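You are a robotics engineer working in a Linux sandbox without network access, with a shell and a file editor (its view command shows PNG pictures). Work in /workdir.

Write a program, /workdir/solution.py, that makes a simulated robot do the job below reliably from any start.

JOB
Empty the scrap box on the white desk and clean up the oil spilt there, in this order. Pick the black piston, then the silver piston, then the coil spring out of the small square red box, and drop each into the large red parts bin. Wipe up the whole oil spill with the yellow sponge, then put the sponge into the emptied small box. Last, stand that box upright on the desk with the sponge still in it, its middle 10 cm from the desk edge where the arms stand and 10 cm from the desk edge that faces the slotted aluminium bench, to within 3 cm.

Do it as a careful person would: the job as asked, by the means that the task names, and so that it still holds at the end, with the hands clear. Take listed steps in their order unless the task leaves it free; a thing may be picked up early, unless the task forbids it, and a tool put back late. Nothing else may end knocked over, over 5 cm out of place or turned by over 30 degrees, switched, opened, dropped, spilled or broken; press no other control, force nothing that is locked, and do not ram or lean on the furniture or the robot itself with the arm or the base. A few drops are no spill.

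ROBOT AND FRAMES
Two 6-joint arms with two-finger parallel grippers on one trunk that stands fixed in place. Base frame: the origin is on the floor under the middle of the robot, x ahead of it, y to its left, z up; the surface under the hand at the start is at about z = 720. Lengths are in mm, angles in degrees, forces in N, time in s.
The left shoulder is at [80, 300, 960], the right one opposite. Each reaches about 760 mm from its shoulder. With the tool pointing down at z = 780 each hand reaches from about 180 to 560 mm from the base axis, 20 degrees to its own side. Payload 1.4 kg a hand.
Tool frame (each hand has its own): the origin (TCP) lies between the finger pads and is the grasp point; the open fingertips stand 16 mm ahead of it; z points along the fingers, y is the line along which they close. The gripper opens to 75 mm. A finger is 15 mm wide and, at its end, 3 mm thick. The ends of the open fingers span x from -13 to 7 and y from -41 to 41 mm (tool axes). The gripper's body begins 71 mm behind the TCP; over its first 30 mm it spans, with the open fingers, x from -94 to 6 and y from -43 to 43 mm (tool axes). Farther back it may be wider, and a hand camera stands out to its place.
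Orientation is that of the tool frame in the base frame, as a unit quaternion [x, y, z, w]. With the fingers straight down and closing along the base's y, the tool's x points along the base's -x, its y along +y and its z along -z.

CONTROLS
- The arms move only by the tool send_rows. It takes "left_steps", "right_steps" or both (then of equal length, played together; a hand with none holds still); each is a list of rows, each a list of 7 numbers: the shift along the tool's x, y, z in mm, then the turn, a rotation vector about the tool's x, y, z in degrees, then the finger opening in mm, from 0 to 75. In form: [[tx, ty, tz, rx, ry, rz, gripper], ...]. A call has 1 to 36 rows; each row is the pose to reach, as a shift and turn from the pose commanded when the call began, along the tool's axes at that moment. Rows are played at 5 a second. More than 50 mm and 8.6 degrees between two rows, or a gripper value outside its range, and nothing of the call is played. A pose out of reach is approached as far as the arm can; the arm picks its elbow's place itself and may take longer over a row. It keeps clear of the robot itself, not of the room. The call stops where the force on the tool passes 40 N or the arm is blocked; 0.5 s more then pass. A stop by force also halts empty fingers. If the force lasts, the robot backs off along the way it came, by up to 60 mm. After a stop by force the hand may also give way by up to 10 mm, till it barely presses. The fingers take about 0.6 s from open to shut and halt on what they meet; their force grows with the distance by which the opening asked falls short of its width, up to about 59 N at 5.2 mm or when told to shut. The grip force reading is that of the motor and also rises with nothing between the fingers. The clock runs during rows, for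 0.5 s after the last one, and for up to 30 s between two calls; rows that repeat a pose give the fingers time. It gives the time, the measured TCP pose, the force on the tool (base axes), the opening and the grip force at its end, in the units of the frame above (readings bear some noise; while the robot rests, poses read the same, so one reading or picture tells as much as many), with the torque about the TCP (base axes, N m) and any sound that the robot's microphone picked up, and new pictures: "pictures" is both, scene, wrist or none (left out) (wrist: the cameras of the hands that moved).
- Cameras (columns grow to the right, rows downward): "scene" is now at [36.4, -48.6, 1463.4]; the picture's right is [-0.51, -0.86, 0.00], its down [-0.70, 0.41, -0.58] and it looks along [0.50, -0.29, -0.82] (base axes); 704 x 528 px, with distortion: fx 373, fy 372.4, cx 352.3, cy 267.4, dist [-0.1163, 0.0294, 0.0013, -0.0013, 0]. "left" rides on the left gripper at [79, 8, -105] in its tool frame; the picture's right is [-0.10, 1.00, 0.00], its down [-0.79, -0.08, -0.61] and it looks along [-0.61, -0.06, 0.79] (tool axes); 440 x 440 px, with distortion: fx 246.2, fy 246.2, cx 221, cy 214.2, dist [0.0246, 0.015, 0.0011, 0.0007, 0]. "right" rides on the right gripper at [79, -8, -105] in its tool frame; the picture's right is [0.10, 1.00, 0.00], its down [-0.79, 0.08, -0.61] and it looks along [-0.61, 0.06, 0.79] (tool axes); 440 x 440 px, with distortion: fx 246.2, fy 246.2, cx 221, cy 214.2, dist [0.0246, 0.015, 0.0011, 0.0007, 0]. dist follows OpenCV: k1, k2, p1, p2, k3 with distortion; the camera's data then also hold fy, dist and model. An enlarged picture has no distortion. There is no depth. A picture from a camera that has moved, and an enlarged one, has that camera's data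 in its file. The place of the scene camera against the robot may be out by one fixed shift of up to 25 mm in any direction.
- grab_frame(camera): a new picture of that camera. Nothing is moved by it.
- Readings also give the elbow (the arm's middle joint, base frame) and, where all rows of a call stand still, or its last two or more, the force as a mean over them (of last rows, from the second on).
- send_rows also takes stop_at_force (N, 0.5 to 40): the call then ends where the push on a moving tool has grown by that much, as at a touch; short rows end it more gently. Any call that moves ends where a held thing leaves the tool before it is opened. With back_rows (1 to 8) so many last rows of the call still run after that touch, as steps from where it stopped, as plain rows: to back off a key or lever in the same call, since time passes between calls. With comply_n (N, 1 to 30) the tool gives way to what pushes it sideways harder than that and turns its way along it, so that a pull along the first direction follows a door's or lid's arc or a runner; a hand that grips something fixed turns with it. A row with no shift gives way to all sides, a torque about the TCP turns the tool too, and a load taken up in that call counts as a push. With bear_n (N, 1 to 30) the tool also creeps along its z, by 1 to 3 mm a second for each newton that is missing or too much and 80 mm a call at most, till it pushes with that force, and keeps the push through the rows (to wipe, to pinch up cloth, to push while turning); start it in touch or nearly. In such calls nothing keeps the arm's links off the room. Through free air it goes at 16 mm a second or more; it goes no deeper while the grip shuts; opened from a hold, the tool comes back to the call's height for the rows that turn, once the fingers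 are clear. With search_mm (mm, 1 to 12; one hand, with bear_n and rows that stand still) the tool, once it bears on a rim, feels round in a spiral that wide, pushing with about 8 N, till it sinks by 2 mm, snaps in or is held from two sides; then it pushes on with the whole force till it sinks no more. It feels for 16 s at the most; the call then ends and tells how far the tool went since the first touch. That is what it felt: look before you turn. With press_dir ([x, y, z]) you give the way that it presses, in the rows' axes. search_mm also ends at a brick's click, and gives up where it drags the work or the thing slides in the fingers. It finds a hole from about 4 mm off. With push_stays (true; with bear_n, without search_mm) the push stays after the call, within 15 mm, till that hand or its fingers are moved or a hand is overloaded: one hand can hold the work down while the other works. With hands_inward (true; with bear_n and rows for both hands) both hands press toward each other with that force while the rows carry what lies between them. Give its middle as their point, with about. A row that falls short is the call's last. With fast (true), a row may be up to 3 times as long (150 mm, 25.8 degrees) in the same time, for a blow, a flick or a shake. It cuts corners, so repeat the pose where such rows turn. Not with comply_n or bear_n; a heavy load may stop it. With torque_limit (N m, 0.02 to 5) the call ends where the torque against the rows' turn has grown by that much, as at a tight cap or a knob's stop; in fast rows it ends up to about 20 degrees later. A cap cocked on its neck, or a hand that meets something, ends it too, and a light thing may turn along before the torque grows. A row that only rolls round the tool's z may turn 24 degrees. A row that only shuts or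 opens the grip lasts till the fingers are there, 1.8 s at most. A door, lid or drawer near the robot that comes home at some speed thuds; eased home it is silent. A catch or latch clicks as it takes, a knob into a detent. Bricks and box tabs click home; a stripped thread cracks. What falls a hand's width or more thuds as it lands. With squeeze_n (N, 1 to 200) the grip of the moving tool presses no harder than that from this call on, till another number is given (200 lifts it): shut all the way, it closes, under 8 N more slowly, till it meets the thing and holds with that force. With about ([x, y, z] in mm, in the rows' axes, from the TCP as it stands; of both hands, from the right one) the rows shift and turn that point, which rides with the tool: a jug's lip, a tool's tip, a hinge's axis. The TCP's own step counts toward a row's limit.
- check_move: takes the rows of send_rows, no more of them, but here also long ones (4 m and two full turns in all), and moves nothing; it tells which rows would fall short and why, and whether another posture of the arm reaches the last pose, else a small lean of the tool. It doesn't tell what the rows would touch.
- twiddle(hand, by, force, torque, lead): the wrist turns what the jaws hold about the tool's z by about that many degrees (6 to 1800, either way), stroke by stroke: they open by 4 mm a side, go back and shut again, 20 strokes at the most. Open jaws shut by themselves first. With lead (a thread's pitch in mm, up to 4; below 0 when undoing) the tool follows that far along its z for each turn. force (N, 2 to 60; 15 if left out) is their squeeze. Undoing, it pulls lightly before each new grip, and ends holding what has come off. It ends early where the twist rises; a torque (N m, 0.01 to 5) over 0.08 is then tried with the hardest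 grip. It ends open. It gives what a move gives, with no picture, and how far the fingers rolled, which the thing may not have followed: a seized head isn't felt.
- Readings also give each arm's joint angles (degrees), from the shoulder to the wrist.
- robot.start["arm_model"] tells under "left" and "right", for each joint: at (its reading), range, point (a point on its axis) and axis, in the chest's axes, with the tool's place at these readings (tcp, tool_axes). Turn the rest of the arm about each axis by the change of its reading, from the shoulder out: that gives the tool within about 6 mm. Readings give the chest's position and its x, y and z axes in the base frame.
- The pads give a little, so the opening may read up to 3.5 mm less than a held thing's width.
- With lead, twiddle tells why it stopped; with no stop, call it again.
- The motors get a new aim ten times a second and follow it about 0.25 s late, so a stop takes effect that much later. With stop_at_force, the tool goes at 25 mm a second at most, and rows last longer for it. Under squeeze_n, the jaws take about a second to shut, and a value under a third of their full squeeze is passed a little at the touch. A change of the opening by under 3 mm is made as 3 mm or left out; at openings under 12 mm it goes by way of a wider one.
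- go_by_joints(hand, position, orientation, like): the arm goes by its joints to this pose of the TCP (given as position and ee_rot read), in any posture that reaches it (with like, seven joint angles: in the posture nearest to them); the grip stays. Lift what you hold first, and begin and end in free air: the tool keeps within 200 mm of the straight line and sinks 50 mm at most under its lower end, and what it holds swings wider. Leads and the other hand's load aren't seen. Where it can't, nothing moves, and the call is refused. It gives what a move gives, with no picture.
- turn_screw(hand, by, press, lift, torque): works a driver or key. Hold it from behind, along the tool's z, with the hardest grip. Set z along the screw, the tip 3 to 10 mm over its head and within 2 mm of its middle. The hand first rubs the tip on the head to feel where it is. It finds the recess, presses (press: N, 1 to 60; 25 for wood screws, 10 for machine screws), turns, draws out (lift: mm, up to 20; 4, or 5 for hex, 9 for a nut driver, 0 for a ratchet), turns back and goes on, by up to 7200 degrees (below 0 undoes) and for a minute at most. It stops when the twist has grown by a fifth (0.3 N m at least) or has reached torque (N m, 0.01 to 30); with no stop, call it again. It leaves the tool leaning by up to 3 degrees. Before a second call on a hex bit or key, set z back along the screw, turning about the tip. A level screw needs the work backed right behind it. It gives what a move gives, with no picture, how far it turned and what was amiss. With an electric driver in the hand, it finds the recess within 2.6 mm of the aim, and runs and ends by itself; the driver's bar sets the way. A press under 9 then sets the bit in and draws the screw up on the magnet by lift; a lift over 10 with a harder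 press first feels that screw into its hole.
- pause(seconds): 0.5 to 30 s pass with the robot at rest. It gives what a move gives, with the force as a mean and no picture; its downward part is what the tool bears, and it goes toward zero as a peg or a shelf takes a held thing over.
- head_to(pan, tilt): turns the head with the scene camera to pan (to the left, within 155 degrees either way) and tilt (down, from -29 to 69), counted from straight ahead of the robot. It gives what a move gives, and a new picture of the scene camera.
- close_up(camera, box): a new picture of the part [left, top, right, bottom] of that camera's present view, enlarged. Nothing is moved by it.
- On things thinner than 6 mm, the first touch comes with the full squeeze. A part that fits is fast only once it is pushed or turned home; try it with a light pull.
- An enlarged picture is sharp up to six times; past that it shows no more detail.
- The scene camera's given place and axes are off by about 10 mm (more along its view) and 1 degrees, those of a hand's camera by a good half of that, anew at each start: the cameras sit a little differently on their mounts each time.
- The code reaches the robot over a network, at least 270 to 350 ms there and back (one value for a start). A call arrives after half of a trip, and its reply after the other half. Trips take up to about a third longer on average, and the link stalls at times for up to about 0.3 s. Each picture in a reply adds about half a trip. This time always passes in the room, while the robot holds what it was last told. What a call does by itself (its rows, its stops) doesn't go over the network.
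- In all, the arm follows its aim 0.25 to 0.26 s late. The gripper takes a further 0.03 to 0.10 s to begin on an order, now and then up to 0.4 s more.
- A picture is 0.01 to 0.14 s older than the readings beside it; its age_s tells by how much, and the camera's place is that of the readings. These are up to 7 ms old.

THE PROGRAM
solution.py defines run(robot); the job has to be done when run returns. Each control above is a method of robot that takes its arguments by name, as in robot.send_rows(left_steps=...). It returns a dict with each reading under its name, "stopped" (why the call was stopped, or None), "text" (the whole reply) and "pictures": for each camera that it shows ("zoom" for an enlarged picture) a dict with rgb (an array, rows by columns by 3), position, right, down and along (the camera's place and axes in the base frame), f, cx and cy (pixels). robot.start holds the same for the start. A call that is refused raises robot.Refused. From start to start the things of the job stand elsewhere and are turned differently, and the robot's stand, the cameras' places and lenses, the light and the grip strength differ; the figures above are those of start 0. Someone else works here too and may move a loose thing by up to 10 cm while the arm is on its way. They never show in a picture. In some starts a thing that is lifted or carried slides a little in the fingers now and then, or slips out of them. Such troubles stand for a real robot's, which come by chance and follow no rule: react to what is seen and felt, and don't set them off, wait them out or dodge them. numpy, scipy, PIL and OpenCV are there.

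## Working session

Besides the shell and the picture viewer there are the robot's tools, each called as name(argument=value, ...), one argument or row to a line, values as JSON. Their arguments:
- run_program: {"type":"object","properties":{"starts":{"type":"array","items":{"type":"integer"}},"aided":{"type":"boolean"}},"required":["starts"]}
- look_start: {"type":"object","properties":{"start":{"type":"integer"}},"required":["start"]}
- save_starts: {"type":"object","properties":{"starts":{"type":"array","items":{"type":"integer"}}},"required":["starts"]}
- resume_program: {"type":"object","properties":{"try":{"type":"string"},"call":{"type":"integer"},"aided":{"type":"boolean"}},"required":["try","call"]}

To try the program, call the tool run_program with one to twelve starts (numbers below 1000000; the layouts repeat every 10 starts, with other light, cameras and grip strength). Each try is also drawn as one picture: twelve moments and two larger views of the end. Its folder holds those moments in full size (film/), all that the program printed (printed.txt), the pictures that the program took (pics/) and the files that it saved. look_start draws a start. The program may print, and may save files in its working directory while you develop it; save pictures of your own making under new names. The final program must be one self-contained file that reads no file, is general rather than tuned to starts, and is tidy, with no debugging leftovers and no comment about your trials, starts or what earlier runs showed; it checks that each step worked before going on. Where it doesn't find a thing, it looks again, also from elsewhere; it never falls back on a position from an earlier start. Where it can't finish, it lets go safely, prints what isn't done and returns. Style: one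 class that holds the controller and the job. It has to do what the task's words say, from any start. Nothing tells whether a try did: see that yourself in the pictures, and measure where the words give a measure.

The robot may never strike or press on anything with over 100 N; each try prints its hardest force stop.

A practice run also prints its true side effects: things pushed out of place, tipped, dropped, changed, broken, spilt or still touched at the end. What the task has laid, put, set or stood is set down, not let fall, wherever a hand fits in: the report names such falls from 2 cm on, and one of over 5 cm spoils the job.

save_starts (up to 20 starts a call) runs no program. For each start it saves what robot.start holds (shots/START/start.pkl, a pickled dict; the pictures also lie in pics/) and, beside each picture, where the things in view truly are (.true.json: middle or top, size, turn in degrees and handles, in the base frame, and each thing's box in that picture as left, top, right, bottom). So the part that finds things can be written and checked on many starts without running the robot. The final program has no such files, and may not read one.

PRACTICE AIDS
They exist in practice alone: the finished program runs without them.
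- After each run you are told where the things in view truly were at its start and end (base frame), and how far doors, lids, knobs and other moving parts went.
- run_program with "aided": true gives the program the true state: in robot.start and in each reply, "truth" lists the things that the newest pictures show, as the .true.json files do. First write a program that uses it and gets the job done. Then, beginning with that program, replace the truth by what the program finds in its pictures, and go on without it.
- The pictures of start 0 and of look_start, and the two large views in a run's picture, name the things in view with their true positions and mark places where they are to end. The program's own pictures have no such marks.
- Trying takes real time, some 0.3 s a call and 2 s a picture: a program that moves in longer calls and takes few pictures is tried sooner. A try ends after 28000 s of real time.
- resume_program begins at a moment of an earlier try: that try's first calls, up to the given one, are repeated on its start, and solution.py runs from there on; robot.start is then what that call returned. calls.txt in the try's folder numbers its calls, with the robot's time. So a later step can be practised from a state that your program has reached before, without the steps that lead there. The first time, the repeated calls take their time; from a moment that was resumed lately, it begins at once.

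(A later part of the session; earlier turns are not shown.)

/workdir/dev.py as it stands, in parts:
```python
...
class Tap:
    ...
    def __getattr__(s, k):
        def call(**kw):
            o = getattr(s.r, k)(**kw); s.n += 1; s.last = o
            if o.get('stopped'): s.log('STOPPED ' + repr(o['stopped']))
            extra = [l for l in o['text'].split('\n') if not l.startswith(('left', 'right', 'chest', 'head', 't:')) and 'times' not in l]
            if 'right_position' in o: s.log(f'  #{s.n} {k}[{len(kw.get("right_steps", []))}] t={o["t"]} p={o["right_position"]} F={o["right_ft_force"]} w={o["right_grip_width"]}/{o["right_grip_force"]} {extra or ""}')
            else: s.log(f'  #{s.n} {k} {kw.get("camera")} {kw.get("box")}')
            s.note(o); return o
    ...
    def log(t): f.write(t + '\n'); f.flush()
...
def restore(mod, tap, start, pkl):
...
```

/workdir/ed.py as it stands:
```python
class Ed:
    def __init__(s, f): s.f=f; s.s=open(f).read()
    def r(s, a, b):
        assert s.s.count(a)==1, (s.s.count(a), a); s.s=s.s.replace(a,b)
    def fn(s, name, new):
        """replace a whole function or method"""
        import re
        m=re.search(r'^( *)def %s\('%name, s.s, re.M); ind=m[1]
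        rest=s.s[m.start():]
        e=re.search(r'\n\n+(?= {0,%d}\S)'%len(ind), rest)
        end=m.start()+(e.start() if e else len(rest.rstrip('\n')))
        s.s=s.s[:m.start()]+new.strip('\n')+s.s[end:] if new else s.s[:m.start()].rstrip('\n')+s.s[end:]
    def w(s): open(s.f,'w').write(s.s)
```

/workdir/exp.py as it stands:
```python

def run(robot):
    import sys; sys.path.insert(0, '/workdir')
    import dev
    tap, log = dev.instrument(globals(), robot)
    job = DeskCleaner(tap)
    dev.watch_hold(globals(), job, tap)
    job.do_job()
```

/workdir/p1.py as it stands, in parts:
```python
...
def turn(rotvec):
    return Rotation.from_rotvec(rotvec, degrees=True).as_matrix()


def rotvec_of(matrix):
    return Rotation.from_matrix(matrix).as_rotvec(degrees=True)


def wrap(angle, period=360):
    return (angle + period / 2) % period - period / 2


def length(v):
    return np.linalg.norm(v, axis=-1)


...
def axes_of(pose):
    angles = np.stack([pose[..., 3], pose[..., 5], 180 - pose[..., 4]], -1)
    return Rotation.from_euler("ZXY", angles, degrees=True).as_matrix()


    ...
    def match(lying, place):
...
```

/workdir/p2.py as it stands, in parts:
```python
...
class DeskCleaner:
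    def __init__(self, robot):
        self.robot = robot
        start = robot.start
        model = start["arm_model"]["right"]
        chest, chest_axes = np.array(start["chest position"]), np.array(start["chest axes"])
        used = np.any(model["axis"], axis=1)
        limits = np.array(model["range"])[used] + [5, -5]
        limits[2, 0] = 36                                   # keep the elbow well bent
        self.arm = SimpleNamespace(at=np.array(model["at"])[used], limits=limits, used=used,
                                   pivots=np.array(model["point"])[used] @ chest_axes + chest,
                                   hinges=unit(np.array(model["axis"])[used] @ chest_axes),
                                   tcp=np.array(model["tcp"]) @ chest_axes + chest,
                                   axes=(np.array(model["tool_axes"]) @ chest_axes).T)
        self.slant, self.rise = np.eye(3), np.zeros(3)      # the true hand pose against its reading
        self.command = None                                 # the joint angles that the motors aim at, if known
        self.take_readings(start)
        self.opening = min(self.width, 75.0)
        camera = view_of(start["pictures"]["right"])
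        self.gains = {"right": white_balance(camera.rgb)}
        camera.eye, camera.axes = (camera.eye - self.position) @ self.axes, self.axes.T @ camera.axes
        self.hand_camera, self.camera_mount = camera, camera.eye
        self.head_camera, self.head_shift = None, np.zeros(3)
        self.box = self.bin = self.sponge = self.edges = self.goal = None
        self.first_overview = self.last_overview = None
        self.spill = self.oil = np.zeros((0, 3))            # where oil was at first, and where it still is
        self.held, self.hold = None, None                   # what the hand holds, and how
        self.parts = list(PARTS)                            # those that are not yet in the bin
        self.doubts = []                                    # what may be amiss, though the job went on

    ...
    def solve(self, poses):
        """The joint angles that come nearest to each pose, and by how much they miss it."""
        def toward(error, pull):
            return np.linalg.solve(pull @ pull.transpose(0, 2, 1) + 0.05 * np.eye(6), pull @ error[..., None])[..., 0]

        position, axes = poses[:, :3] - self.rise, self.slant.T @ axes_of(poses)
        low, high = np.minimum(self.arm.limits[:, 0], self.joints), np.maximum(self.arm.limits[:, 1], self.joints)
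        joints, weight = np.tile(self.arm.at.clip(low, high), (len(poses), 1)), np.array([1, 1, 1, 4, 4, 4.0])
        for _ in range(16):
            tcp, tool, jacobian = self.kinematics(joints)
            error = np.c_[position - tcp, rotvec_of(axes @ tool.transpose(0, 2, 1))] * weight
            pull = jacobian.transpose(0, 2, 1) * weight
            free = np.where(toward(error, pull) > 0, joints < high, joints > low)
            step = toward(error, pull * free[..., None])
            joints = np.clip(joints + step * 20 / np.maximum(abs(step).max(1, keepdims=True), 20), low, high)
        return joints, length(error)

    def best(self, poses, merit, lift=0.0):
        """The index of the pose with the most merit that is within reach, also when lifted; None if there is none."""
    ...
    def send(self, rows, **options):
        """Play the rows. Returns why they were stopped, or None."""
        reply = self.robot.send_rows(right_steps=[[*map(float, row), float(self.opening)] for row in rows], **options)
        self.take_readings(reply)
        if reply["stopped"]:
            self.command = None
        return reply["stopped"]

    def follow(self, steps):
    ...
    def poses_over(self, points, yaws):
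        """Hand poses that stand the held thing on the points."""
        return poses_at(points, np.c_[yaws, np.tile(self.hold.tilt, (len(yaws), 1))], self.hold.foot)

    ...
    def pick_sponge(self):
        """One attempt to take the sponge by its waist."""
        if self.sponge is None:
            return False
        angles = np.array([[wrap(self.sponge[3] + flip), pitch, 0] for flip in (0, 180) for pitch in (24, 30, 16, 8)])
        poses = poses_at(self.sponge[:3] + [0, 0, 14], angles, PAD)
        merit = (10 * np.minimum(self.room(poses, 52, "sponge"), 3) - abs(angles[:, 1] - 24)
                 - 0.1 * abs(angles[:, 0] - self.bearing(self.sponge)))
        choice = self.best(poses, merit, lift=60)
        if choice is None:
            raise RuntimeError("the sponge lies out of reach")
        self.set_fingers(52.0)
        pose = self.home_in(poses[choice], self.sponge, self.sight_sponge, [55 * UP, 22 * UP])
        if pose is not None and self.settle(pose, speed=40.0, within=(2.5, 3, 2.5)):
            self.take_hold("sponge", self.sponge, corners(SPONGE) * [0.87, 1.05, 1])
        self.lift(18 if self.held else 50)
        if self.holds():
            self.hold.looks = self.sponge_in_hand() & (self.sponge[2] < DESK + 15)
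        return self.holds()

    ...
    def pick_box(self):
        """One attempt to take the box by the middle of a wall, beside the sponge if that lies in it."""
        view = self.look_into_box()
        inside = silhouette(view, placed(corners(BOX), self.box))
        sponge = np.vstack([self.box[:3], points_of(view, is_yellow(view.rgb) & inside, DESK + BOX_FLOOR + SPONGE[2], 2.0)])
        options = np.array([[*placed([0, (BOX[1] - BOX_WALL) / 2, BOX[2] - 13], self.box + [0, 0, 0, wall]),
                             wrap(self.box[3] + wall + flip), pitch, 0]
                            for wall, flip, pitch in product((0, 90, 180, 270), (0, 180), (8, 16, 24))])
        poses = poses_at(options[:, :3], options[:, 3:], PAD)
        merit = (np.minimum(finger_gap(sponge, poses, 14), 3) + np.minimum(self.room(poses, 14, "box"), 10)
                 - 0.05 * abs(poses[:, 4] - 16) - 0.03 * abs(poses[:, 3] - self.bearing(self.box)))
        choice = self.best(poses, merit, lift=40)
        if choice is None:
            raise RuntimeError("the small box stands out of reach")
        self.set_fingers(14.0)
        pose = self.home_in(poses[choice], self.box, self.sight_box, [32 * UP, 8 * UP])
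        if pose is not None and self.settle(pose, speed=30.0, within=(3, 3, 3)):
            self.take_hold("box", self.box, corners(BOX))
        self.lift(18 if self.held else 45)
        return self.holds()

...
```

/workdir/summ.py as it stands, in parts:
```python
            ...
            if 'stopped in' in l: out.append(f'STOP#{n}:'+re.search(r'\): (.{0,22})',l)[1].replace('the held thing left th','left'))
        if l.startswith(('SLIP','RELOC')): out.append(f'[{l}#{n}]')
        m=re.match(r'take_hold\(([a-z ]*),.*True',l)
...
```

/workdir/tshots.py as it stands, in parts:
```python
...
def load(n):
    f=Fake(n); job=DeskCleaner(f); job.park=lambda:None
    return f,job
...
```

```bash
cd /workdir && head -c 700 runs/025_start0/printed.txt; echo; cat > tmp/tprobe.py <<'E'
import sys,re,collections; sys.path.insert(0,'/workdir')
import dev, pickle, numpy as np
mod={}; exec(open('p1.py').read()+open('p2.py').read(), mod)
globals().update({k:v for k,v in mod.items() if not k.startswith('__')})
job=DeskCleaner(SimpleNamespace(start=pickle.load(open('shots/0/start.pkl','rb'))))
print(job.arm.limits.T, job.arm.pivots)
out=pickle.load(open('runs/025_start0/probe.pkl','rb'))
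cam=np.array(list(product(*zip((62, -30, -145), (112, 14, -92)))))
for poses,text in out:
    m=re.search(r'\(row (\d+): ([^;]*);',text)
    if not m: print(poses[0,1:5],text[:60]); continue
    i=int(m[1])-1; p=poses[i]; j,miss=job.solve(poses)
    c=cam@axes_of(p).T+p[:3]
    mine=poses[(miss>1).argmax(),0] if (miss>1).any() else 0
    if p[0]>=mine-7: print(p[:5], m[2][:50], 'mine',mine,'cam',c[c[:,0].argmin()].round(), j[i].round())
E
python3 tmp/tprobe.py
```

```text
{'stopped': None, 'text': "right hand would fall short: row 23, 24, 25, 26, 27, 28, 29, 30, 31, 32, 33, 34, 35, 36 (row 23: the arm would meet the robot's body; short by 7.0 mm and 0.0 degrees; no clear posture reaches the last pose from here)", 'right hand would fall short': "row 23, 24, 25, 26, 27, 28, 29, 30, 31, 32, 33, 34, 35, 36 (row 23: the arm would meet the robot's body; short by 7.0 mm and 0.0 degrees; no clear posture reaches the last pose from here)", 'truth': [{'name': 'large piston', 'centre': [439.0, -233.0, 735.0], 'size': [20.0, 20.0, 22.0], 'yaw': 163.0, 'tilt': 0, 'foot_top_z': [724.0, 746.0]}, {'name': 'parts bin', 'centre': [630.0, -118.0, 784.0], 'size': [150.0, 235.0, 
[[-143.  -83.   36.  -83.    7. -113.]
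 [ 168.  113.  170.   83.  173.  113.]] [[  60.1 -300.1  919.3]
 [  80.1 -300.2  960.2]
 [ 199.  -300.7 1195.9]
 [ 441.1 -301.7 1125.2]
 [ 481.  -301.9 1051.4]
 [ 441.7 -301.8 1015.9]]
[253.   0. 740. -45.   8.] the arm would meet the robot's body mine 0 cam [139.  71. 868.] [ 54.  38. 113.  31.  98.  99.]
[274.   0. 740.   0.   8.] the arm would meet the robot's body mine 0 cam [143. -30. 868.] [ 52.  41. 107.  27.  96.  52.]
[239.   0. 740.  45.   8.] the arm would meet the robot's body mine 0 cam [136. -83. 868.] [ 58.  39. 111.  22.  92.  13.]
[274.   0. 740. -45.  24.] the arm would meet the robot's body mine 218.0 cam [139.  93. 827.] [ 59.  42. 105.  39. 113. 105.]
[302.   0. 740.   0.  24.] the arm would meet the robot's body mine 0 cam [141. -30. 827.] [ 54.  38. 114.  14. 109.  52.]
[260.   0. 740.  45.  24.] the arm would meet the robot's body mine 0 cam [ 136. -104.  827.] [ 57.  32. 127.  -2.  95.  11.]
[274.   0. 740. -45.  36.] the arm would meet the robot's body mine 267.0 cam [128. 103. 791.] [ 64.  47.  99.  48. 124. 113.]
[309.   0. 740.   0.  36.] the arm would meet the robot's body mine 0 cam [133. -30. 791.] [ 58.  37. 121.   2. 120.  52.]
[267.   0. 740.  45.  36.] the arm would meet the robot's body mine 0 cam [ 133. -114.  791.] [ 58.  30. 138. -24.  97.  10.]
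[204.   0. 820. -45.   8.] the arm would meet the robot's body mine 0 cam [ 90.  71. 948.] [ 61.  22. 115.  45.  98. 106.]
[169.   0. 820.   0.   8.] the arm would meet the robot's body mine 0 cam [ 38. -30. 948.] [ 67.  21. 117.  39.  97.  66.]
[204.   0. 820.  45.   8.] the arm would meet the robot's body mine 0 cam [101. -83. 948.] [ 63.  25. 112.  36.  93.  18.]
[218.   0. 820. -45.  24.] the arm would meet the robot's body mine 218.0 cam [ 83.  93. 907.] [ 66.  28. 107.  54. 112. 113.]
[183.   0. 820.   0.  24.] the arm would meet the robot's body mine 0 cam [ 22. -30. 907.] [ 72.  18. 122.  33. 113.  71.]
[218.   0. 820.  45.  24.] the arm would meet the robot's body mine 0 cam [  94. -104.  907.] [ 64.  15. 128.  15.  98.  17.]
[267.   0. 820. -45.  36.] the arm would meet the robot's body mine 267.0 cam [121. 103. 871.] [ 64.  36.  96.  61. 123. 113.]
[309.   0. 820.   0.  36.] the arm would meet the robot's body mine 0 cam [133. -30. 871.] [ 58.  24. 117.  18. 120.  52.]
[267.   0. 820.  45.  36.] the arm would meet the robot's body mine 0 cam [ 133. -114.  871.] [ 58.  13. 135.  -3.  97.  10.]
[440.   0. 930. -45.   8.] joint 4 at its end (1 is at the shoulder) mine 440.0 cam [ 326.   71. 1058.] [36. 51. 43. 83. 98. 81.]
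[440.   0. 930.   0.   8.] joint 4 at its end (1 is at the shoulder) mine 440.0 cam [ 309.  -30. 1058.] [37. 54. 36. 83. 95. 37.]
[440.   0. 930.  45.   8.] joint 4 at its end (1 is at the shoulder) mine 440.0 cam [ 337.  -83. 1058.] [39. 54. 36. 83. 89. -6.]
[  0. 930.   0.  24.] every row is in reach
[  0. 930.  45.  24.] every row is in reach
[  0. 930.   0.  36.] every row is in reach
[  0. 930.  45.  36.] every row is in reach
[ 253. -100.  740.  -45.    8.] the arm would meet the robot's body mine 0 cam [139. -29. 868.] [ 42.  27. 134.  19.  98.  87.]
[ 274. -100.  740.    0.    8.] the arm would meet the robot's body mine 0 cam [ 143. -130.  868.] [ 40.  30. 128.  16.  95.  40.]
[ 239. -100.  740.   45.    8.] the arm would meet the robot's body mine 0 cam [ 136. -183.  868.] [ 48.  27. 133.  11.  90.   3.]
[ 274. -100.  740.  -45.   24.] the arm would meet the robot's body mine 169.0 cam [139.  -7. 827.] [ 48.  29. 129.  23. 114.  94.]
[ 302. -100.  740.    0.   24.] the arm would meet the robot's body mine 0 cam [ 141. -130.  827.] [ 43.  27. 136.  -0. 106.  40.]
[ 260. -100.  740.   45.   24.] the arm would meet the robot's body mine 0 cam [ 136. -204.  827.] [ 45.  22. 147. -12.  90.   0.]
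[ 274. -100.  740.  -45.   36.] the arm would meet the robot's body mine 218.0 cam [128.   3. 791.] [ 55.  33. 126.  28. 125. 102.]
[ 309. -100.  740.    0.   36.] the arm would meet the robot's body mine 0 cam [ 133. -130.  791.] [ 47.  26. 143. -16. 115.  41.]
[ 267. -100.  740.   45.   36.] the arm would meet the robot's body mine 0 cam [ 133. -214.  791.] [ 44.  22. 157. -35.  89.  -1.]
[ 204. -100.  820.  -45.    8.] the arm would meet the robot's body mine 0 cam [ 90. -29. 948.] [ 50.   6. 136.  38.  98.  95.]
[ 169. -100.  820.    0.    8.] the arm would meet the robot's body mine 0 cam [  38. -130.  948.] [ 57.   4. 139.  33.  97.  57.]
[ 204. -100.  820.   45.    8.] the arm would meet the robot's body mine 0 cam [ 101. -183.  948.] [ 54.   9. 134.  30.  91.   8.]
[ 218. -100.  820.  -45.   24.] the arm would meet the robot's body mine 169.0 cam [ 83.  -7. 907.] [ 58.  11. 131.  44. 113. 104.]
[ 183. -100.  820.    0.   24.] the arm would meet the robot's body mine 0 cam [  22. -130.  907.] [ 64.  -1. 145.  26. 112.  62.]
[ 218. -100.  820.   45.   24.] the arm would meet the robot's body mine 0 cam [  94. -204.  907.] [ 53.  -3. 148.  11.  93.   7.]
[ 267. -100.  820.  -45.   36.] the arm would meet the robot's body mine 218.0 cam [121.   3. 871.] [ 56.  19. 123.  46. 125. 104.]
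[ 309. -100.  820.    0.   36.] the arm would meet the robot's body mine 0 cam [ 133. -130.  871.] [ 47.   8. 139.   6. 115.  41.]
[ 267. -100.  820.   45.   36.] the arm would meet the robot's body mine 0 cam [ 133. -214.  871.] [ 44.  -2. 153.  -7.  89.  -1.]
[-100.  930.  -45.    8.] every row is in reach
[-100.  930.    0.    8.] every row is in reach
[-100.  930.   45.    8.] every row is in reach
[-100.  930.  -45.   24.] every row is in reach
[-100.  930.    0.   24.] every row is in reach
[-100.  930.   45.   24.] every row is in reach
[-100.  930.    0.   36.] every row is in reach
[-100.  930.   45.   36.] every row is in reach
[ 253. -170.  740.  -45.    8.] the arm would meet the robot's body mine 0 cam [139. -99. 868.] [ 29.  21. 144.  12.  98.  74.]
[ 274. -170.  740.    0.    8.] the arm would meet the robot's body mine 0 cam [ 143. -200.  868.] [ 29.  24. 138.  10.  94.  29.]
[ 239. -170.  740.   45.    8.] the arm would meet the robot's body mine 0 cam [ 136. -253.  868.] [ 37.  21. 145.   6.  89.  -8.]
[ 274. -170.  740.  -45.   24.] the arm would meet the robot's body mine 0 cam [139. -77. 827.] [ 38.  22. 143.  12. 114.  82.]
[ 302. -170.  740.    0.   24.] the arm would meet the robot's body mine 0 cam [ 141. -200.  827.] [ 31.  21. 147.  -9. 102.  29.]
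[ 260. -170.  740.   45.   24.] the arm would meet the robot's body mine 183.0 cam [ 136. -274.  827.] [ 32.  16. 157. -17.  85. -12.]
[ 274. -170.  740.  -45.   36.] the arm would meet the robot's body mine 183.0 cam [128. -67. 791.] [ 46.  25. 142.  13. 126.  91.]
[ 309. -170.  740.    0.   36.] the arm would meet the robot's body mine 197.0 cam [ 133. -200.  791.] [ 35.  22. 155. -28. 110.  29.]
[ 267. -170.  740.   45.   36.] the arm would meet the robot's body mine 246.0 cam [ 133. -284.  791.] [ 28.  19. 167. -40.  80. -14.]
[ 204. -170.  820.  -45.    8.] the arm would meet the robot's body mine 0 cam [ 90. -99. 948.] [ 36.  -5. 147.  36.  98.  81.]
[ 169. -170.  820.    0.    8.] the arm would meet the robot's body mine 0 cam [  38. -200.  948.] [ 45.  -9. 151.  32.  96.  45.]
[ 204. -170.  820.   45.    8.] the arm would meet the robot's body mine 0 cam [ 101. -253.  948.] [ 42.  -2. 145.  29.  90.  -3.]
[ 218. -170.  820.  -45.   24.] the arm would meet the robot's body mine 0 cam [ 83. -77. 907.] [ 47.  -2. 145.  38. 114.  92.]
[ 183. -170.  820.    0.   24.] the arm would meet the robot's body mine 0 cam [  22. -200.  907.] [ 54. -18. 158.  25. 109.  51.]
[ 218. -170.  820.   45.   24.] the arm would meet the robot's body mine 0 cam [  94. -274.  907.] [ 39. -15. 158.  14.  87.  -6.]
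[ 267. -170.  820.  -45.   36.] the arm would meet the robot's body mine 183.0 cam [121. -67. 871.] [ 47.   7. 139.  36. 126.  92.]
[ 309. -170.  820.    0.   36.] the arm would meet the robot's body mine 0 cam [ 133. -200.  871.] [ 35.  -1. 151.  -0. 110.  29.]
[ 267. -170.  820.   45.   36.] the arm would meet the robot's body mine 204.0 cam [ 133. -284.  871.] [ 28. -13. 161.  -3.  80. -14.]
[-170.  930.  -45.    8.] every row is in reach
[-170.  930.    0.    8.] every row is in reach
[-170.  930.   45.    8.] every row is in reach
[-170.  930.  -45.   24.] every row is in reach
[-170.  930.    0.   24.] every row is in reach
[ 197. -170.  930.   45.   24.] the arm would meet the robot's body mine 0 cam [  73. -274. 1017.] [ 43. -32. 140.  49.  89.  -2.]
[-170.  930.    0.   36.] every row is in reach
[ 225. -170.  930.   45.   36.] the arm would meet the robot's body mine 0 cam [  91. -284.  981.] [ 35. -39. 146.  37.  84.  -8.]
[ 253. -230.  740.  -45.    8.] the arm would meet the robot's body mine 0 cam [ 139. -159.  868.] [ 15.  18. 150.   8.  97.  60.]
[ 274. -230.  740.    0.    8.] the arm would meet the robot's body mine 0 cam [ 143. -260.  868.] [ 17.  21. 144.   7.  92.  17.]
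[ 239. -230.  740.   45.    8.] the arm would meet the robot's body mine 0 cam [ 136. -313.  868.] [ 24.  17. 152.   4.  87. -21.]
[ 274. -230.  740.  -45.   24.] the arm would meet the robot's body mine 0 cam [ 139. -137.  827.] [ 25.  17. 152.   2. 112.  68.]
[ 302. -230.  740.    0.   24.] the arm would meet the robot's body mine 218.0 cam [ 141. -260.  827.] [ 18.  18. 154. -14.  97.  17.]
[ 260. -230.  740.   45.   24.] the arm would meet the robot's body mine 218.0 cam [ 136. -334.  827.] [ 16.  13. 162. -16.  79. -27.]
[ 274. -230.  740.  -45.   36.] the arm would meet the robot's body mine 0 cam [ 128. -127.  791.] [ 34.  19. 154.  -1. 125.  76.]
[ 309. -230.  740.    0.   36.] the arm would meet the robot's body mine 267.0 cam [ 133. -260.  791.] [ 21.  20. 163. -37. 102.  17.]
[ 267. -230.  740.   45.   36.] the arm would meet the robot's body mine 260.0 cam [ 133. -344.  791.] [  9.  16. 170. -36.  70. -30.]
[ 204. -230.  820.  -45.    8.] the arm would meet the robot's body mine 0 cam [  90. -159.  948.] [ 19. -12. 154.  35.  97.  64.]
[ 197. -230.  820.    0.    8.] the arm would meet the robot's body mine 0 cam [  66. -260.  948.] [ 24. -12. 154.  31.  93.  24.]
[ 204. -230.  820.   45.    8.] the arm would meet the robot's body mine 0 cam [ 101. -313.  948.] [ 28. -11. 152.  31.  88. -17.]
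[ 218. -230.  820.  -45.   24.] the arm would meet the robot's body mine 0 cam [  83. -137.  907.] [ 33. -14. 155.  33. 113.  77.]
[ 232. -230.  820.    0.   24.] the arm would meet the robot's body mine 0 cam [  71. -260.  907.] [ 26. -20. 160.  18. 100.  24.]
[ 218. -230.  820.   45.   24.] the arm would meet the robot's body mine 0 cam [  94. -334.  907.] [ 20. -24. 162.  20.  80. -23.]
[ 267. -230.  820.  -45.   36.] the arm would meet the robot's body mine 0 cam [ 121. -127.  871.] [ 35.  -4. 150.  27. 125.  78.]
[ 309. -230.  820.    0.   36.] the arm would meet the robot's body mine 218.0 cam [ 133. -260.  871.] [ 21.  -9. 158.  -3. 102.  17.]
[ 267. -230.  820.   45.   36.] the arm would meet the robot's body mine 218.0 cam [ 133. -344.  871.] [  9. -18. 163.   4.  70. -30.]
[-230.  930.  -45.    8.] every row is in reach
[-230.  930.    0.    8.] every row is in reach
[ 169. -230.  930.   45.    8.] the arm would meet the robot's body mine 0 cam [  66. -313. 1058.] [ 34. -30. 137.  65.  89. -10.]
[ 162. -230.  930.  -45.   24.] the arm would meet the robot's body mine 0 cam [  27. -137. 1017.] [ 47. -34. 139.  76. 114.  93.]
[-230.  930.    0.   24.] every row is in reach
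[ 190. -230.  930.   45.   24.] the arm would meet the robot's body mine 0 cam [  66. -334. 1017.] [ 25. -43. 143.  57.  82. -19.]
[ 162. -230.  930.  -45.   36.] the arm would meet the robot's body mine 0 cam [  16. -127.  981.] [ 63. -29. 139.  82. 124. 112.]
[ 246. -230.  930.    0.   36.] the arm would meet the robot's body mine 0 cam [  70. -260.  981.] [ 30. -40. 146.  42. 107.  25.]
[ 211. -230.  930.   45.   36.] the arm would meet the robot's body mine 0 cam [  77. -344.  981.] [ 14. -49. 148.  49.  72. -26.]
[ 253. -300.  740.  -45.    8.] the arm would meet the robot's body mine 169.0 cam [ 139. -229.  868.] [ -4.  16. 153.   5.  95.  41.]
[ 274. -300.  740.    0.    8.] the arm would meet the robot's body mine 169.0 cam [ 143. -330.  868.] [  0.  20. 147.   5.  90.   0.]
[ 239. -300.  740.   45.    8.] the arm would meet the robot's body mine 169.0 cam [ 136. -383.  868.] [  4.  14. 156.   4.  85. -40.]
[ 274. -300.  740.  -45.   24.] the arm would meet the robot's body mine 218.0 cam [ 139. -207.  827.] [  6.  14. 158.  -8. 108.  48.]
[ 302. -300.  740.    0.   24.] the arm would meet the robot's body mine 239.0 cam [ 141. -330.  827.] [  0.  17. 156. -17.  90.   0.]
[ 260. -300.  740.   45.   24.] the arm would meet the robot's body mine 218.0 cam [ 136. -404.  827.] [ -6.  12. 162.  -9.  72. -49.]
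[ 274. -300.  740.  -45.   36.] the arm would meet the robot's body mine 239.0 cam [ 128. -197.  791.] [ 15.  15. 165. -20. 120.  54.]
[ 309. -300.  740.    0.   36.] the arm would meet the robot's body mine 288.0 cam [ 133. -330.  791.] [  0.  19. 166. -41.  90.   0.]
[ 267. -300.  740.   45.   36.] the arm would meet the robot's body mine 246.0 cam [ 133. -414.  791.] [-15.  15. 166. -21.  59. -55.]
[ 204. -300.  820.  -45.    8.] the arm would meet the robot's body mine 0 cam [  90. -229.  948.] [ -5. -16. 156.  34.  95.  40.]
[ 232. -300.  820.    0.    8.] the arm would meet the robot's body mine 0 cam [ 101. -330.  948.] [  0.  -8. 150.  29.  90.   0.]
[ 204. -300.  820.   45.    8.] the arm would meet the robot's body mine 0 cam [ 101. -383.  948.] [  5. -16. 156.  34.  85. -39.]
[ 218. -300.  820.  -45.   24.] the arm would meet the robot's body mine 0 cam [  83. -207.  907.] [  8. -25. 162.  28. 109.  50.]
[ 239. -300.  820.    0.   24.] the arm would meet the robot's body mine 176.0 cam [  78. -330.  907.] [  0. -23. 162.  17.  90.   0.]
[ 218. -300.  820.   45.   24.] the arm would meet the robot's body mine 0 cam [  94. -404.  907.] [ -8. -25. 162.  28.  71. -50.]
[ 267. -300.  820.  -45.   36.] the arm would meet the robot's body mine 169.0 cam [ 121. -197.  871.] [ 15. -15. 159.  15. 121.  55.]
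[ 309. -300.  820.    0.   36.] the arm would meet the robot's body mine 253.0 cam [ 133. -330.  871.] [  0. -12. 161.  -5.  90.   0.]
[ 267. -300.  820.   45.   36.] the arm would meet the robot's body mine 169.0 cam [ 133. -414.  871.] [-15. -15. 159.  15.  59. -55.]
[ 162. -300.  930.  -45.    8.] the arm would meet the robot's body mine 0 cam [  48. -229. 1058.] [ -7. -38. 140.  71.  95.  38.]
[ 197. -300.  930.    0.    8.] the arm would meet the robot's body mine 0 cam [  66. -330. 1058.] [  0. -28. 136.  64.  90.   0.]
[ 162. -300.  930.   45.    8.] the arm would meet the robot's body mine 0 cam [  59. -383. 1058.] [  7. -38. 140.  71.  85. -38.]
[ 169. -300.  930.  -45.   24.] the arm would meet the robot's body mine 0 cam [  34. -207. 1017.] [ 12. -48. 144.  71. 110.  55.]
[ 246. -300.  930.    0.   24.] the arm would meet the robot's body mine 0 cam [  85. -330. 1017.] [  0. -33. 140.  49.  90.   0.]
[ 176. -300.  930.   45.   24.] the arm would meet the robot's body mine 0 cam [  52. -404. 1017.] [-11. -46. 143.  69.  70. -54.]
[ 183. -300.  930.  -45.   36.] the arm would meet the robot's body mine 0 cam [  37. -197.  981.] [ 29. -48. 146.  71. 124.  71.]
[ 274. -300.  930.    0.   36.] the arm would meet the robot's body mine 0 cam [  98. -330.  981.] [  0. -38. 146.  36.  90.   0.]
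[ 183. -300.  930.   45.   36.] the arm would meet the robot's body mine 0 cam [  49. -414.  981.] [-29. -48. 146.  71.  56. -70.]
[ 253. -380.  740.  -45.    8.] the arm would meet the robot's body mine 0 cam [ 139. -309.  868.] [-24.  19. 148.   5.  93.  20.]
[ 274. -380.  740.    0.    8.] the arm would meet the robot's body mine 0 cam [ 143. -410.  868.] [-19.  22. 144.   7.  87. -19.]
[ 211. -380.  740.   45.    8.] the arm would meet the robot's body mine 0 cam [ 108. -463.  868.] [-22.  13. 159.   5.  83. -66.]
[ 274. -380.  740.  -45.   24.] the arm would meet the robot's body mine 218.0 cam [ 139. -287.  827.] [-17.  15. 158. -15. 101.  26.]
[ 302. -380.  740.    0.   24.] the arm would meet the robot's body mine 211.0 cam [ 141. -410.  827.] [-20.  18. 153. -14.  82. -19.]
[ 225. -380.  740.   45.   24.] the arm would meet the robot's body mine 0 cam [ 101. -484.  827.] [-34.  12. 160.   3.  66. -78.]
[ 274. -380.  740.  -45.   36.] the arm would meet the robot's body mine 260.0 cam [ 128. -277.  791.] [-12.  17. 168. -36. 109.  28.]
[ 309. -380.  740.    0.   36.] the arm would meet the robot's body mine 260.0 cam [ 133. -410.  791.] [-23.  20. 162. -35.  77. -19.]
[ 225. -380.  740.   45.   36.] the arm would meet the robot's body mine 162.0 cam [  91. -494.  791.] [-46.  16. 159.   5.  54. -91.]
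[ 211. -380.  820.  -45.    8.] the arm would meet the robot's body mine 0 cam [  97. -309.  948.] [-30.  -8. 150.  30.  92.  15.]
[ 169. -380.  820.    0.    8.] the arm would meet the robot's body mine 0 cam [  38. -410.  948.] [-32. -18. 157.  34.  86. -31.]
[ 204. -380.  820.   45.    8.] the arm would meet the robot's body mine 0 cam [ 101. -463.  948.] [-22. -11. 153.  35.  83. -67.]
[ 218. -380.  820.  -45.   24.] the arm would meet the robot's body mine 0 cam [  83. -287.  907.] [-24. -23. 162.  19.  99.  20.]
[ 211. -380.  820.    0.   24.] the arm would meet the robot's body mine 0 cam [  50. -410.  907.] [-33. -24. 162.  21.  77. -31.]
[ 218. -380.  820.   45.   24.] the arm would meet the robot's body mine 0 cam [  94. -484.  907.] [-36. -12. 153.  34.  66. -80.]
[ 267. -380.  820.  -45.   36.] the arm would meet the robot's body mine 218.0 cam [ 121. -277.  871.] [-12. -18. 163.   3. 108.  27.]
[ 309. -380.  820.    0.   36.] the arm would meet the robot's body mine 204.0 cam [ 133. -410.  871.] [-23.  -8. 157.  -3.  77. -19.]
[ 225. -380.  820.   45.   36.] the arm would meet the robot's body mine 162.0 cam [  91. -494.  871.] [-46.  -8. 153.  35.  54. -91.]
[ 169. -380.  930.  -45.    8.] the arm would meet the robot's body mine 0 cam [  55. -309. 1058.] [-37. -29. 136.  64.  91.   8.]
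[-380.  930.    0.    8.] every row is in reach
[-380.  930.   45.    8.] every row is in reach
[ 211. -380.  930.  -45.   24.] the arm would meet the robot's body mine 0 cam [  76. -287. 1017.] [-25. -36. 141.  52.  98.  19.]
[-380.  930.    0.   24.] every row is in reach
[-380.  930.   45.   24.] every row is in reach
[ 239. -380.  930.  -45.   36.] the arm would meet the robot's body mine 0 cam [  93. -277.  981.] [-15. -41. 146.  42. 107.  25.]
[-380.  930.    0.   36.] every row is in reach
[-380.  930.   45.   36.] every row is in reach
[ 253. -480.  740.  -45.    8.] the arm would meet the robot's body mine 0 cam [ 139. -409.  868.] [-43.  27. 135.  11.  90.   2.]
[ 176. -480.  740.    0.    8.] the arm would meet the robot's body mine 0 cam [  45. -510.  868.] [-53.  19. 148.   8.  84. -53.]
[ 197. -480.  740.   45.    8.] the arm would meet the robot's body mine 0 cam [  94. -563.  868.] [-48.  20. 147.  14.  82. -93.]
[ 274. -480.  740.  -45.   24.] the arm would meet the robot's body mine 0 cam [ 139. -387.  827.] [-40.  21. 148. -13.  92.   5.]
[ 190. -480.  740.    0.   24.] the arm would meet the robot's body mine 0 cam [  29. -510.  827.] [-60.  16. 155.  -3.  69. -58.]
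[ 197. -480.  740.   45.   24.] the arm would meet the robot's body mine 162.0 cam [  73. -584.  827.] [ -59.   22.  143.   21.   67. -106.]
[ 274. -480.  740.  -45.   36.] the arm would meet the robot's body mine 197.0 cam [ 128. -377.  791.] [-39.  21. 159. -36.  94.   5.]
[ 190. -480.  740.    0.   36.] the arm would meet the robot's body mine 0 cam [  14. -510.  791.] [-69.  17. 159. -11.  57. -65.]
[-480.  820.  -45.    8.] every row is in reach
[ 169. -480.  820.    0.    8.] the arm would meet the robot's body mine 0 cam [  38. -510.  948.] [-54.   0. 143.  32.  84. -54.]
[ 183. -480.  820.   45.    8.] the arm would meet the robot's body mine 0 cam [  80. -563.  948.] [-50.   0. 143.  38.  82. -95.]
[ 176. -480.  820.  -45.   24.] the arm would meet the robot's body mine 0 cam [  41. -387.  907.] [-59. -12. 156.  13.  84. -13.]
[ 183. -480.  820.    0.   24.] the arm would meet the robot's body mine 0 cam [  22. -510.  907.] [-62.  -6. 149.  25.  69. -60.]
[ 183. -480.  820.   45.   24.] the arm would meet the robot's body mine 162.0 cam [  59. -584.  907.] [ -63.    4.  139.   44.   67. -109.]
[ 267. -480.  820.  -45.   36.] the arm would meet the robot's body mine 0 cam [ 121. -377.  871.] [-40.  -5. 156.  -6.  93.   4.]
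[ 190. -480.  820.    0.   36.] the arm would meet the robot's body mine 0 cam [  14. -510.  871.] [-69.  -7. 153.  19.  57. -65.]
[-480.  930.  -45.    8.] every row is in reach
[-480.  930.    0.    8.] every row is in reach
[-480.  930.   45.    8.] every row is in reach
[-480.  930.  -45.   24.] every row is in reach
[-480.  930.    0.   24.] every row is in reach
[-480.  930.   45.   24.] every row is in reach
[-480.  930.  -45.   36.] every row is in reach
[-480.  930.    0.   36.] every row is in reach
```

```bash
cd /workdir && python3 - <<'E'
from ed import Ed
e=Ed('p2.py')
e.r('''        self.command = None                                 # the joint angles that the motors aim at, if known
''','''        self.command = None                                 # the joint angles that the motors aim at, if known
        self.trunk = 153.0                                  # the x that the hand camera keeps from the robot's trunk
''')
e.r('''        """The joint angles that come nearest to each pose, and by how much they miss it."""
''','''        """The joint angles that come nearest to each pose, and by how much they miss it or it is too near the trunk."""
''')
e.r('''        return joints, length(error)
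''','''        x, _, z = np.moveaxis(position[..., None] + axes @ np.transpose([[112, -30, -145], [112, 14, -145]]), 1, 0)
        return joints, length(error) + (self.trunk - np.interp(z, [890, 930], [0, 40]) - x).max(1).clip(0)
''')
e.r('''        if reply["stopped"]:
            self.command = None
        return reply["stopped"]
''','''        stop = reply["stopped"] or next((why for what, why in reply.items() if "out of reach" in what), None)
        if stop:
            self.command = None
            self.trunk += 8 * ("robot's body" in stop)
        return stop
''')
e.r('''        """Play the rows. Returns why they were stopped, or None."""''','''        """Play the rows. Returns why they were stopped or fell short, or None."""''')
e.r('for pitch in (24, 30, 16, 8)]','for pitch in (30, 24, 20, 16, 8, 0)]')
e.r('(0, 180), (8, 16, 24))])','(0, 180), (0, 8, 16, 24))])')
e.w()
e=Ed('dev.py')
e.r('''            if o.get('stopped'): s.log('STOPPED ' + repr(o['stopped']))
''','''            if o.get('stopped'): s.log('STOPPED ' + repr(o['stopped']))
            for key in o:
                if key.startswith(('right ', 'left ')) and 'joints allow' not in key: s.log(f'SHORT {key}: {o[key]}')
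''')
e.w()
e=Ed('summ.py'); e.r("('SLIP','RELOC')","('SLIP','RELOC','SHORT')"); e.w()
E
python3 - <<'E'
import glob,re,numpy as np
# calls that took far less time than their rows
for f in sorted(glob.glob('/workdir/runs/0*/log.txt')):
    t0=None
    for l in open(f):
        m=re.match(r'  #(\d+) send_rows\[(\d+)\] t=([\d.]+)',l)
        if m:
            t=float(m[3])
            if t0 is not None and t-t0<int(m[2])*0.2+0.6 and 'stopped' not in l: print(f[14:28],l.strip()[:120])
            t0=t
E
cat > tmp/ttrunk.py <<'E'
import sys,glob,re; sys.path.insert(0,'/workdir')
import dev, pickle, numpy as np
mod={}; exec(open('p1.py').read()+open('p2.py').read(), mod)
globals().update({k:v for k,v in mod.items() if not k.startswith('__')})
for r in sorted(glob.glob('runs/02[23]_*')):
    slant=np.eye(3); res={}; last=None
    for l in open(r+'/log.txt'):
        m=re.search(r'slant \[(.*)\]',l)
        if m: slant=turn(np.array(m[1].split(),float))
        m=re.match(r' move to \[(.*?)\]',l)
        if m:
            p=np.array(m[1].split(),float); c=p[:3]+np.array([[112,-30,-145],[112,14,-145]])@(slant.T@axes_of(p)).T; last=(round(c[:,0].min()),round(p[4]))
        m=re.match(r'take_hold\(([a-z]*)',l)
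        if m: res[m[1]]=last
        if l.startswith('lower_into'): res['lower']=last
    print(r,res)
E
python3 tmp/ttrunk.py
```

```text
009_start3/log #2 send_rows[7] t=2.5 p=[289.5, -354.2, 1036.5] F=[-4.1, 1.7, -2.5] w=74.9/0.0
009_start4/log #2 send_rows[8] t=2.8 p=[279.1, -279.1, 1034.9] F=[0.3, -0.8, 0.0] w=75.0/0.1
009_start5/log #2 send_rows[8] t=2.5 p=[282.3, -356.0, 1035.3] F=[-3.0, 0.5, -2.0] w=75.0/0.1
009_start6/log #2 send_rows[8] t=2.6 p=[271.1, -361.9, 1033.9] F=[-0.1, -0.4, -0.1] w=74.9/0.1
010_start11/lo #66 send_rows[29] t=158.7 p=[588.8, -136.0, 928.8] F=[1.6, -0.2, 1.3] w=14.3/21.1
010_start11/lo #68 send_rows[14] t=160.5 p=[584.6, -136.9, 922.1] F=[2.7, -0.1, 0.3] w=14.3/21.1
023_start129/l #93 send_rows[9] t=214.3 p=[313.2, -211.2, 765.7] F=[0.2, 0.9, 2.3] w=52.4/0.0
023_start129/l #148 send_rows[15] t=338.4 p=[302.2, -228.2, 796.4] F=[-0.2, -1.1, 1.8] w=52.4/0.1
runs/022_start105 {'black': (482, 0), 'silver': (333, 0), 'coil': (328, 0), 'sponge': (252, 24), 'lower': (296, 23), 'box': (309, 16)}
runs/022_start106 {'black': (321, 32), 'silver': (378, 0), 'coil': (350, 0), 'sponge': (207, 24), 'lower': (329, 23), 'box': (366, 16)}
runs/022_start109 {'black': (206, 0), 'silver': (182, 32), 'coil': (199, 0), 'sponge': (149, 24), 'lower': (188, 24), 'box': (257, 16)}
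runs/022_start110 {'black': (340, 32), 'silver': (281, 0), 'coil': (353, 0), 'sponge': (149, 24), 'lower': (248, 24), 'box': (261, 24)}
runs/022_start111 {'black': (283, 0), 'silver': (188, 0), 'coil': (191, 0), 'sponge': (155, 24), 'lower': (152, 24), 'box': (175, 16)}
runs/022_start112 {'black': (326, 0), 'silver': (310, 0), 'coil': (459, 8), 'sponge': (201, 24), 'lower': (287, 23), 'box': (321, 16)}
runs/022_start113 {'black': (379, 0), 'silver': (480, 0), 'coil': (488, 0), 'sponge': (247, 24), 'lower': (348, 23), 'box': (358, 16)}
runs/022_start114 {'black': (286, 0), 'silver': (204, 0), 'coil': (339, 0), 'sponge': (168, 16)}
runs/022_start115 {'black': (476, 0), 'silver': (332, 0), 'coil': (328, 0), 'sponge': (252, 24), 'lower': (299, 24), 'box': (320, 16)}
runs/022_start116 {'black': (322, 32), 'silver': (378, 0), 'coil': (356, 0), 'sponge': (209, 24), 'lower': (330, 24), 'box': (366, 16)}
runs/022_start117 {'black': (259, 0), 'silver': (185, 0), 'coil': (188, 0), 'sponge': (155, 24), 'lower': (154, 24), 'box': (158, 16)}
runs/022_start118 {'black': (394, 0), 'silver': (291, 0), 'coil': (295, 0), 'sponge': (250, 24), 'lower': (266, 24), 'box': (284, 16)}
runs/023_start114 {'black': (286, 0), 'silver': (204, 0), 'coil': (344, 0), 'sponge': (170, 16), 'lower': (184, 16), 'box': (182, 16)}
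runs/023_start120 {'black': (340, 32), 'silver': (280, 0), 'coil': (356, 0), 'sponge': (149, 24), 'lower': (250, 24), 'box': (256, 16)}
runs/023_start121 {'black': (280, 0), 'silver': (190, 0), 'coil': (190, 0), 'sponge': (155, 24), 'lower': (154, 24), 'box': (178, 16)}
runs/023_start122 {'black': (325, 0), 'silver': (309, 0), 'coil': (461, 8), 'box': (264, 16), 'sponge': (198, 24), 'lower': (285, 25)}
runs/023_start123 {'black': (379, 0), 'silver': (478, 0), 'coil': (489, 0), 'sponge': (249, 24), 'lower': (339, 23), 'box': (357, 16)}
runs/023_start124 {'black': (283, 0), 'silver': (204, 0), 'coil': (324, 0), 'sponge': (155, 24), 'lower': (174, 23), 'box': (182, 16)}
runs/023_start125 {'black': (479, 0), 'silver': (335, 0), 'coil': (329, 0), 'sponge': (252, 24), 'lower': (299, 24), 'box': (321, 16)}
runs/023_start126 {'black': (323, 32), 'silver': (362, 0), 'coil': (352, 0), 'sponge': (208, 24), 'lower': (327, 24), 'box': (366, 16)}
runs/023_start127 {'black': (263, 0), 'silver': (181, 0), 'coil': (184, 0), 'sponge': (154, 24), 'lower': (149, 24), 'box': (153, 16)}
runs/023_start128 {'black': (394, 0), 'silver': (435, 0), 'coil': (294, 0), 'sponge': (250, 24), 'lower': (263, 23), 'box': (270, 16)}
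runs/023_start129 {'black': (203, 0), 'silver': (181, 32), 'coil': (197, 0)}
runs/023_start134 {'black': (288, 0), 'silver': (203, 0), 'coil': (339, 0), 'sponge': (153, 24), 'lower': (177, 24), 'box': (186, 16)}
```

```bash
cd /workdir && cat > tmp/tgrid.py <<'E'
import sys,glob,re; sys.path.insert(0,'/workdir')
import dev, pickle, numpy as np
mod={}; exec(open('p1.py').read()+open('p2.py').read(), mod)
globals().update({k:v for k,v in mod.items() if not k.startswith('__')})
L=open('runs/023_start127/log.txt').read().split('\n')
i=[k for k,l in enumerate(L) if l.startswith('sponge_sits_well')][0]
n=int(L[max(k for k in range(i) if 'close_up' in L[k])].split()[0][1:])
job=dev.restore(mod,None,127,f'runs/023_start127/v{n:03d}.pkl')
print(job.hold.tilt, rotvec_of(job.slant), job.trunk)
for y in range(-460,0,50):
    row=''
    for x in range(270,640,30):
        ok=0
        for yaw in range(0,90,10):
            box=np.array([x,y,720,yaw],float)
            poses=job.poses_over(box[:3]+[0,0,4],wrap(yaw+np.arange(4)*90))
            ok+=job.best(poses,np.zeros(4),lift=50) is not None
        row+=f' {ok}'
    print(y,row)
E
python3 tmp/tgrid.py
```

```text
[24.2  0.1] [0.4 0.9 0. ] 153.0
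-460  9 9 9 9 9 9 9 9 9 9 9 9 0
-410  8 9 9 9 9 9 9 9 9 9 9 9 7
-360  7 9 9 9 9 9 9 9 9 9 9 9 8
-310  7 9 9 9 9 9 9 9 9 9 9 9 9
-260  7 9 9 9 9 9 9 9 9 9 9 9 8
-210  7 9 9 9 9 9 9 9 9 9 9 9 7
-160  8 9 9 9 9 9 9 9 9 9 9 9 4
-110  9 9 9 9 9 9 9 9 9 9 9 9 0
-60  9 9 9 9 9 9 9 9 9 9 9 0 0
-10  9 9 9 9 9 9 9 9 9 9 3 0 0
```

```bash
cd /workdir && python3 - <<'E'
from ed import Ed
e=Ed('p2.py')
e.r('''"the oil doesn't come off"''','''"the sponge can't be held or doesn't get the oil off"''')
e.w()
E
cat p1.py p2.py exp.py > solution.py; python3 -c "import solution"
```

```text
(no output)
```

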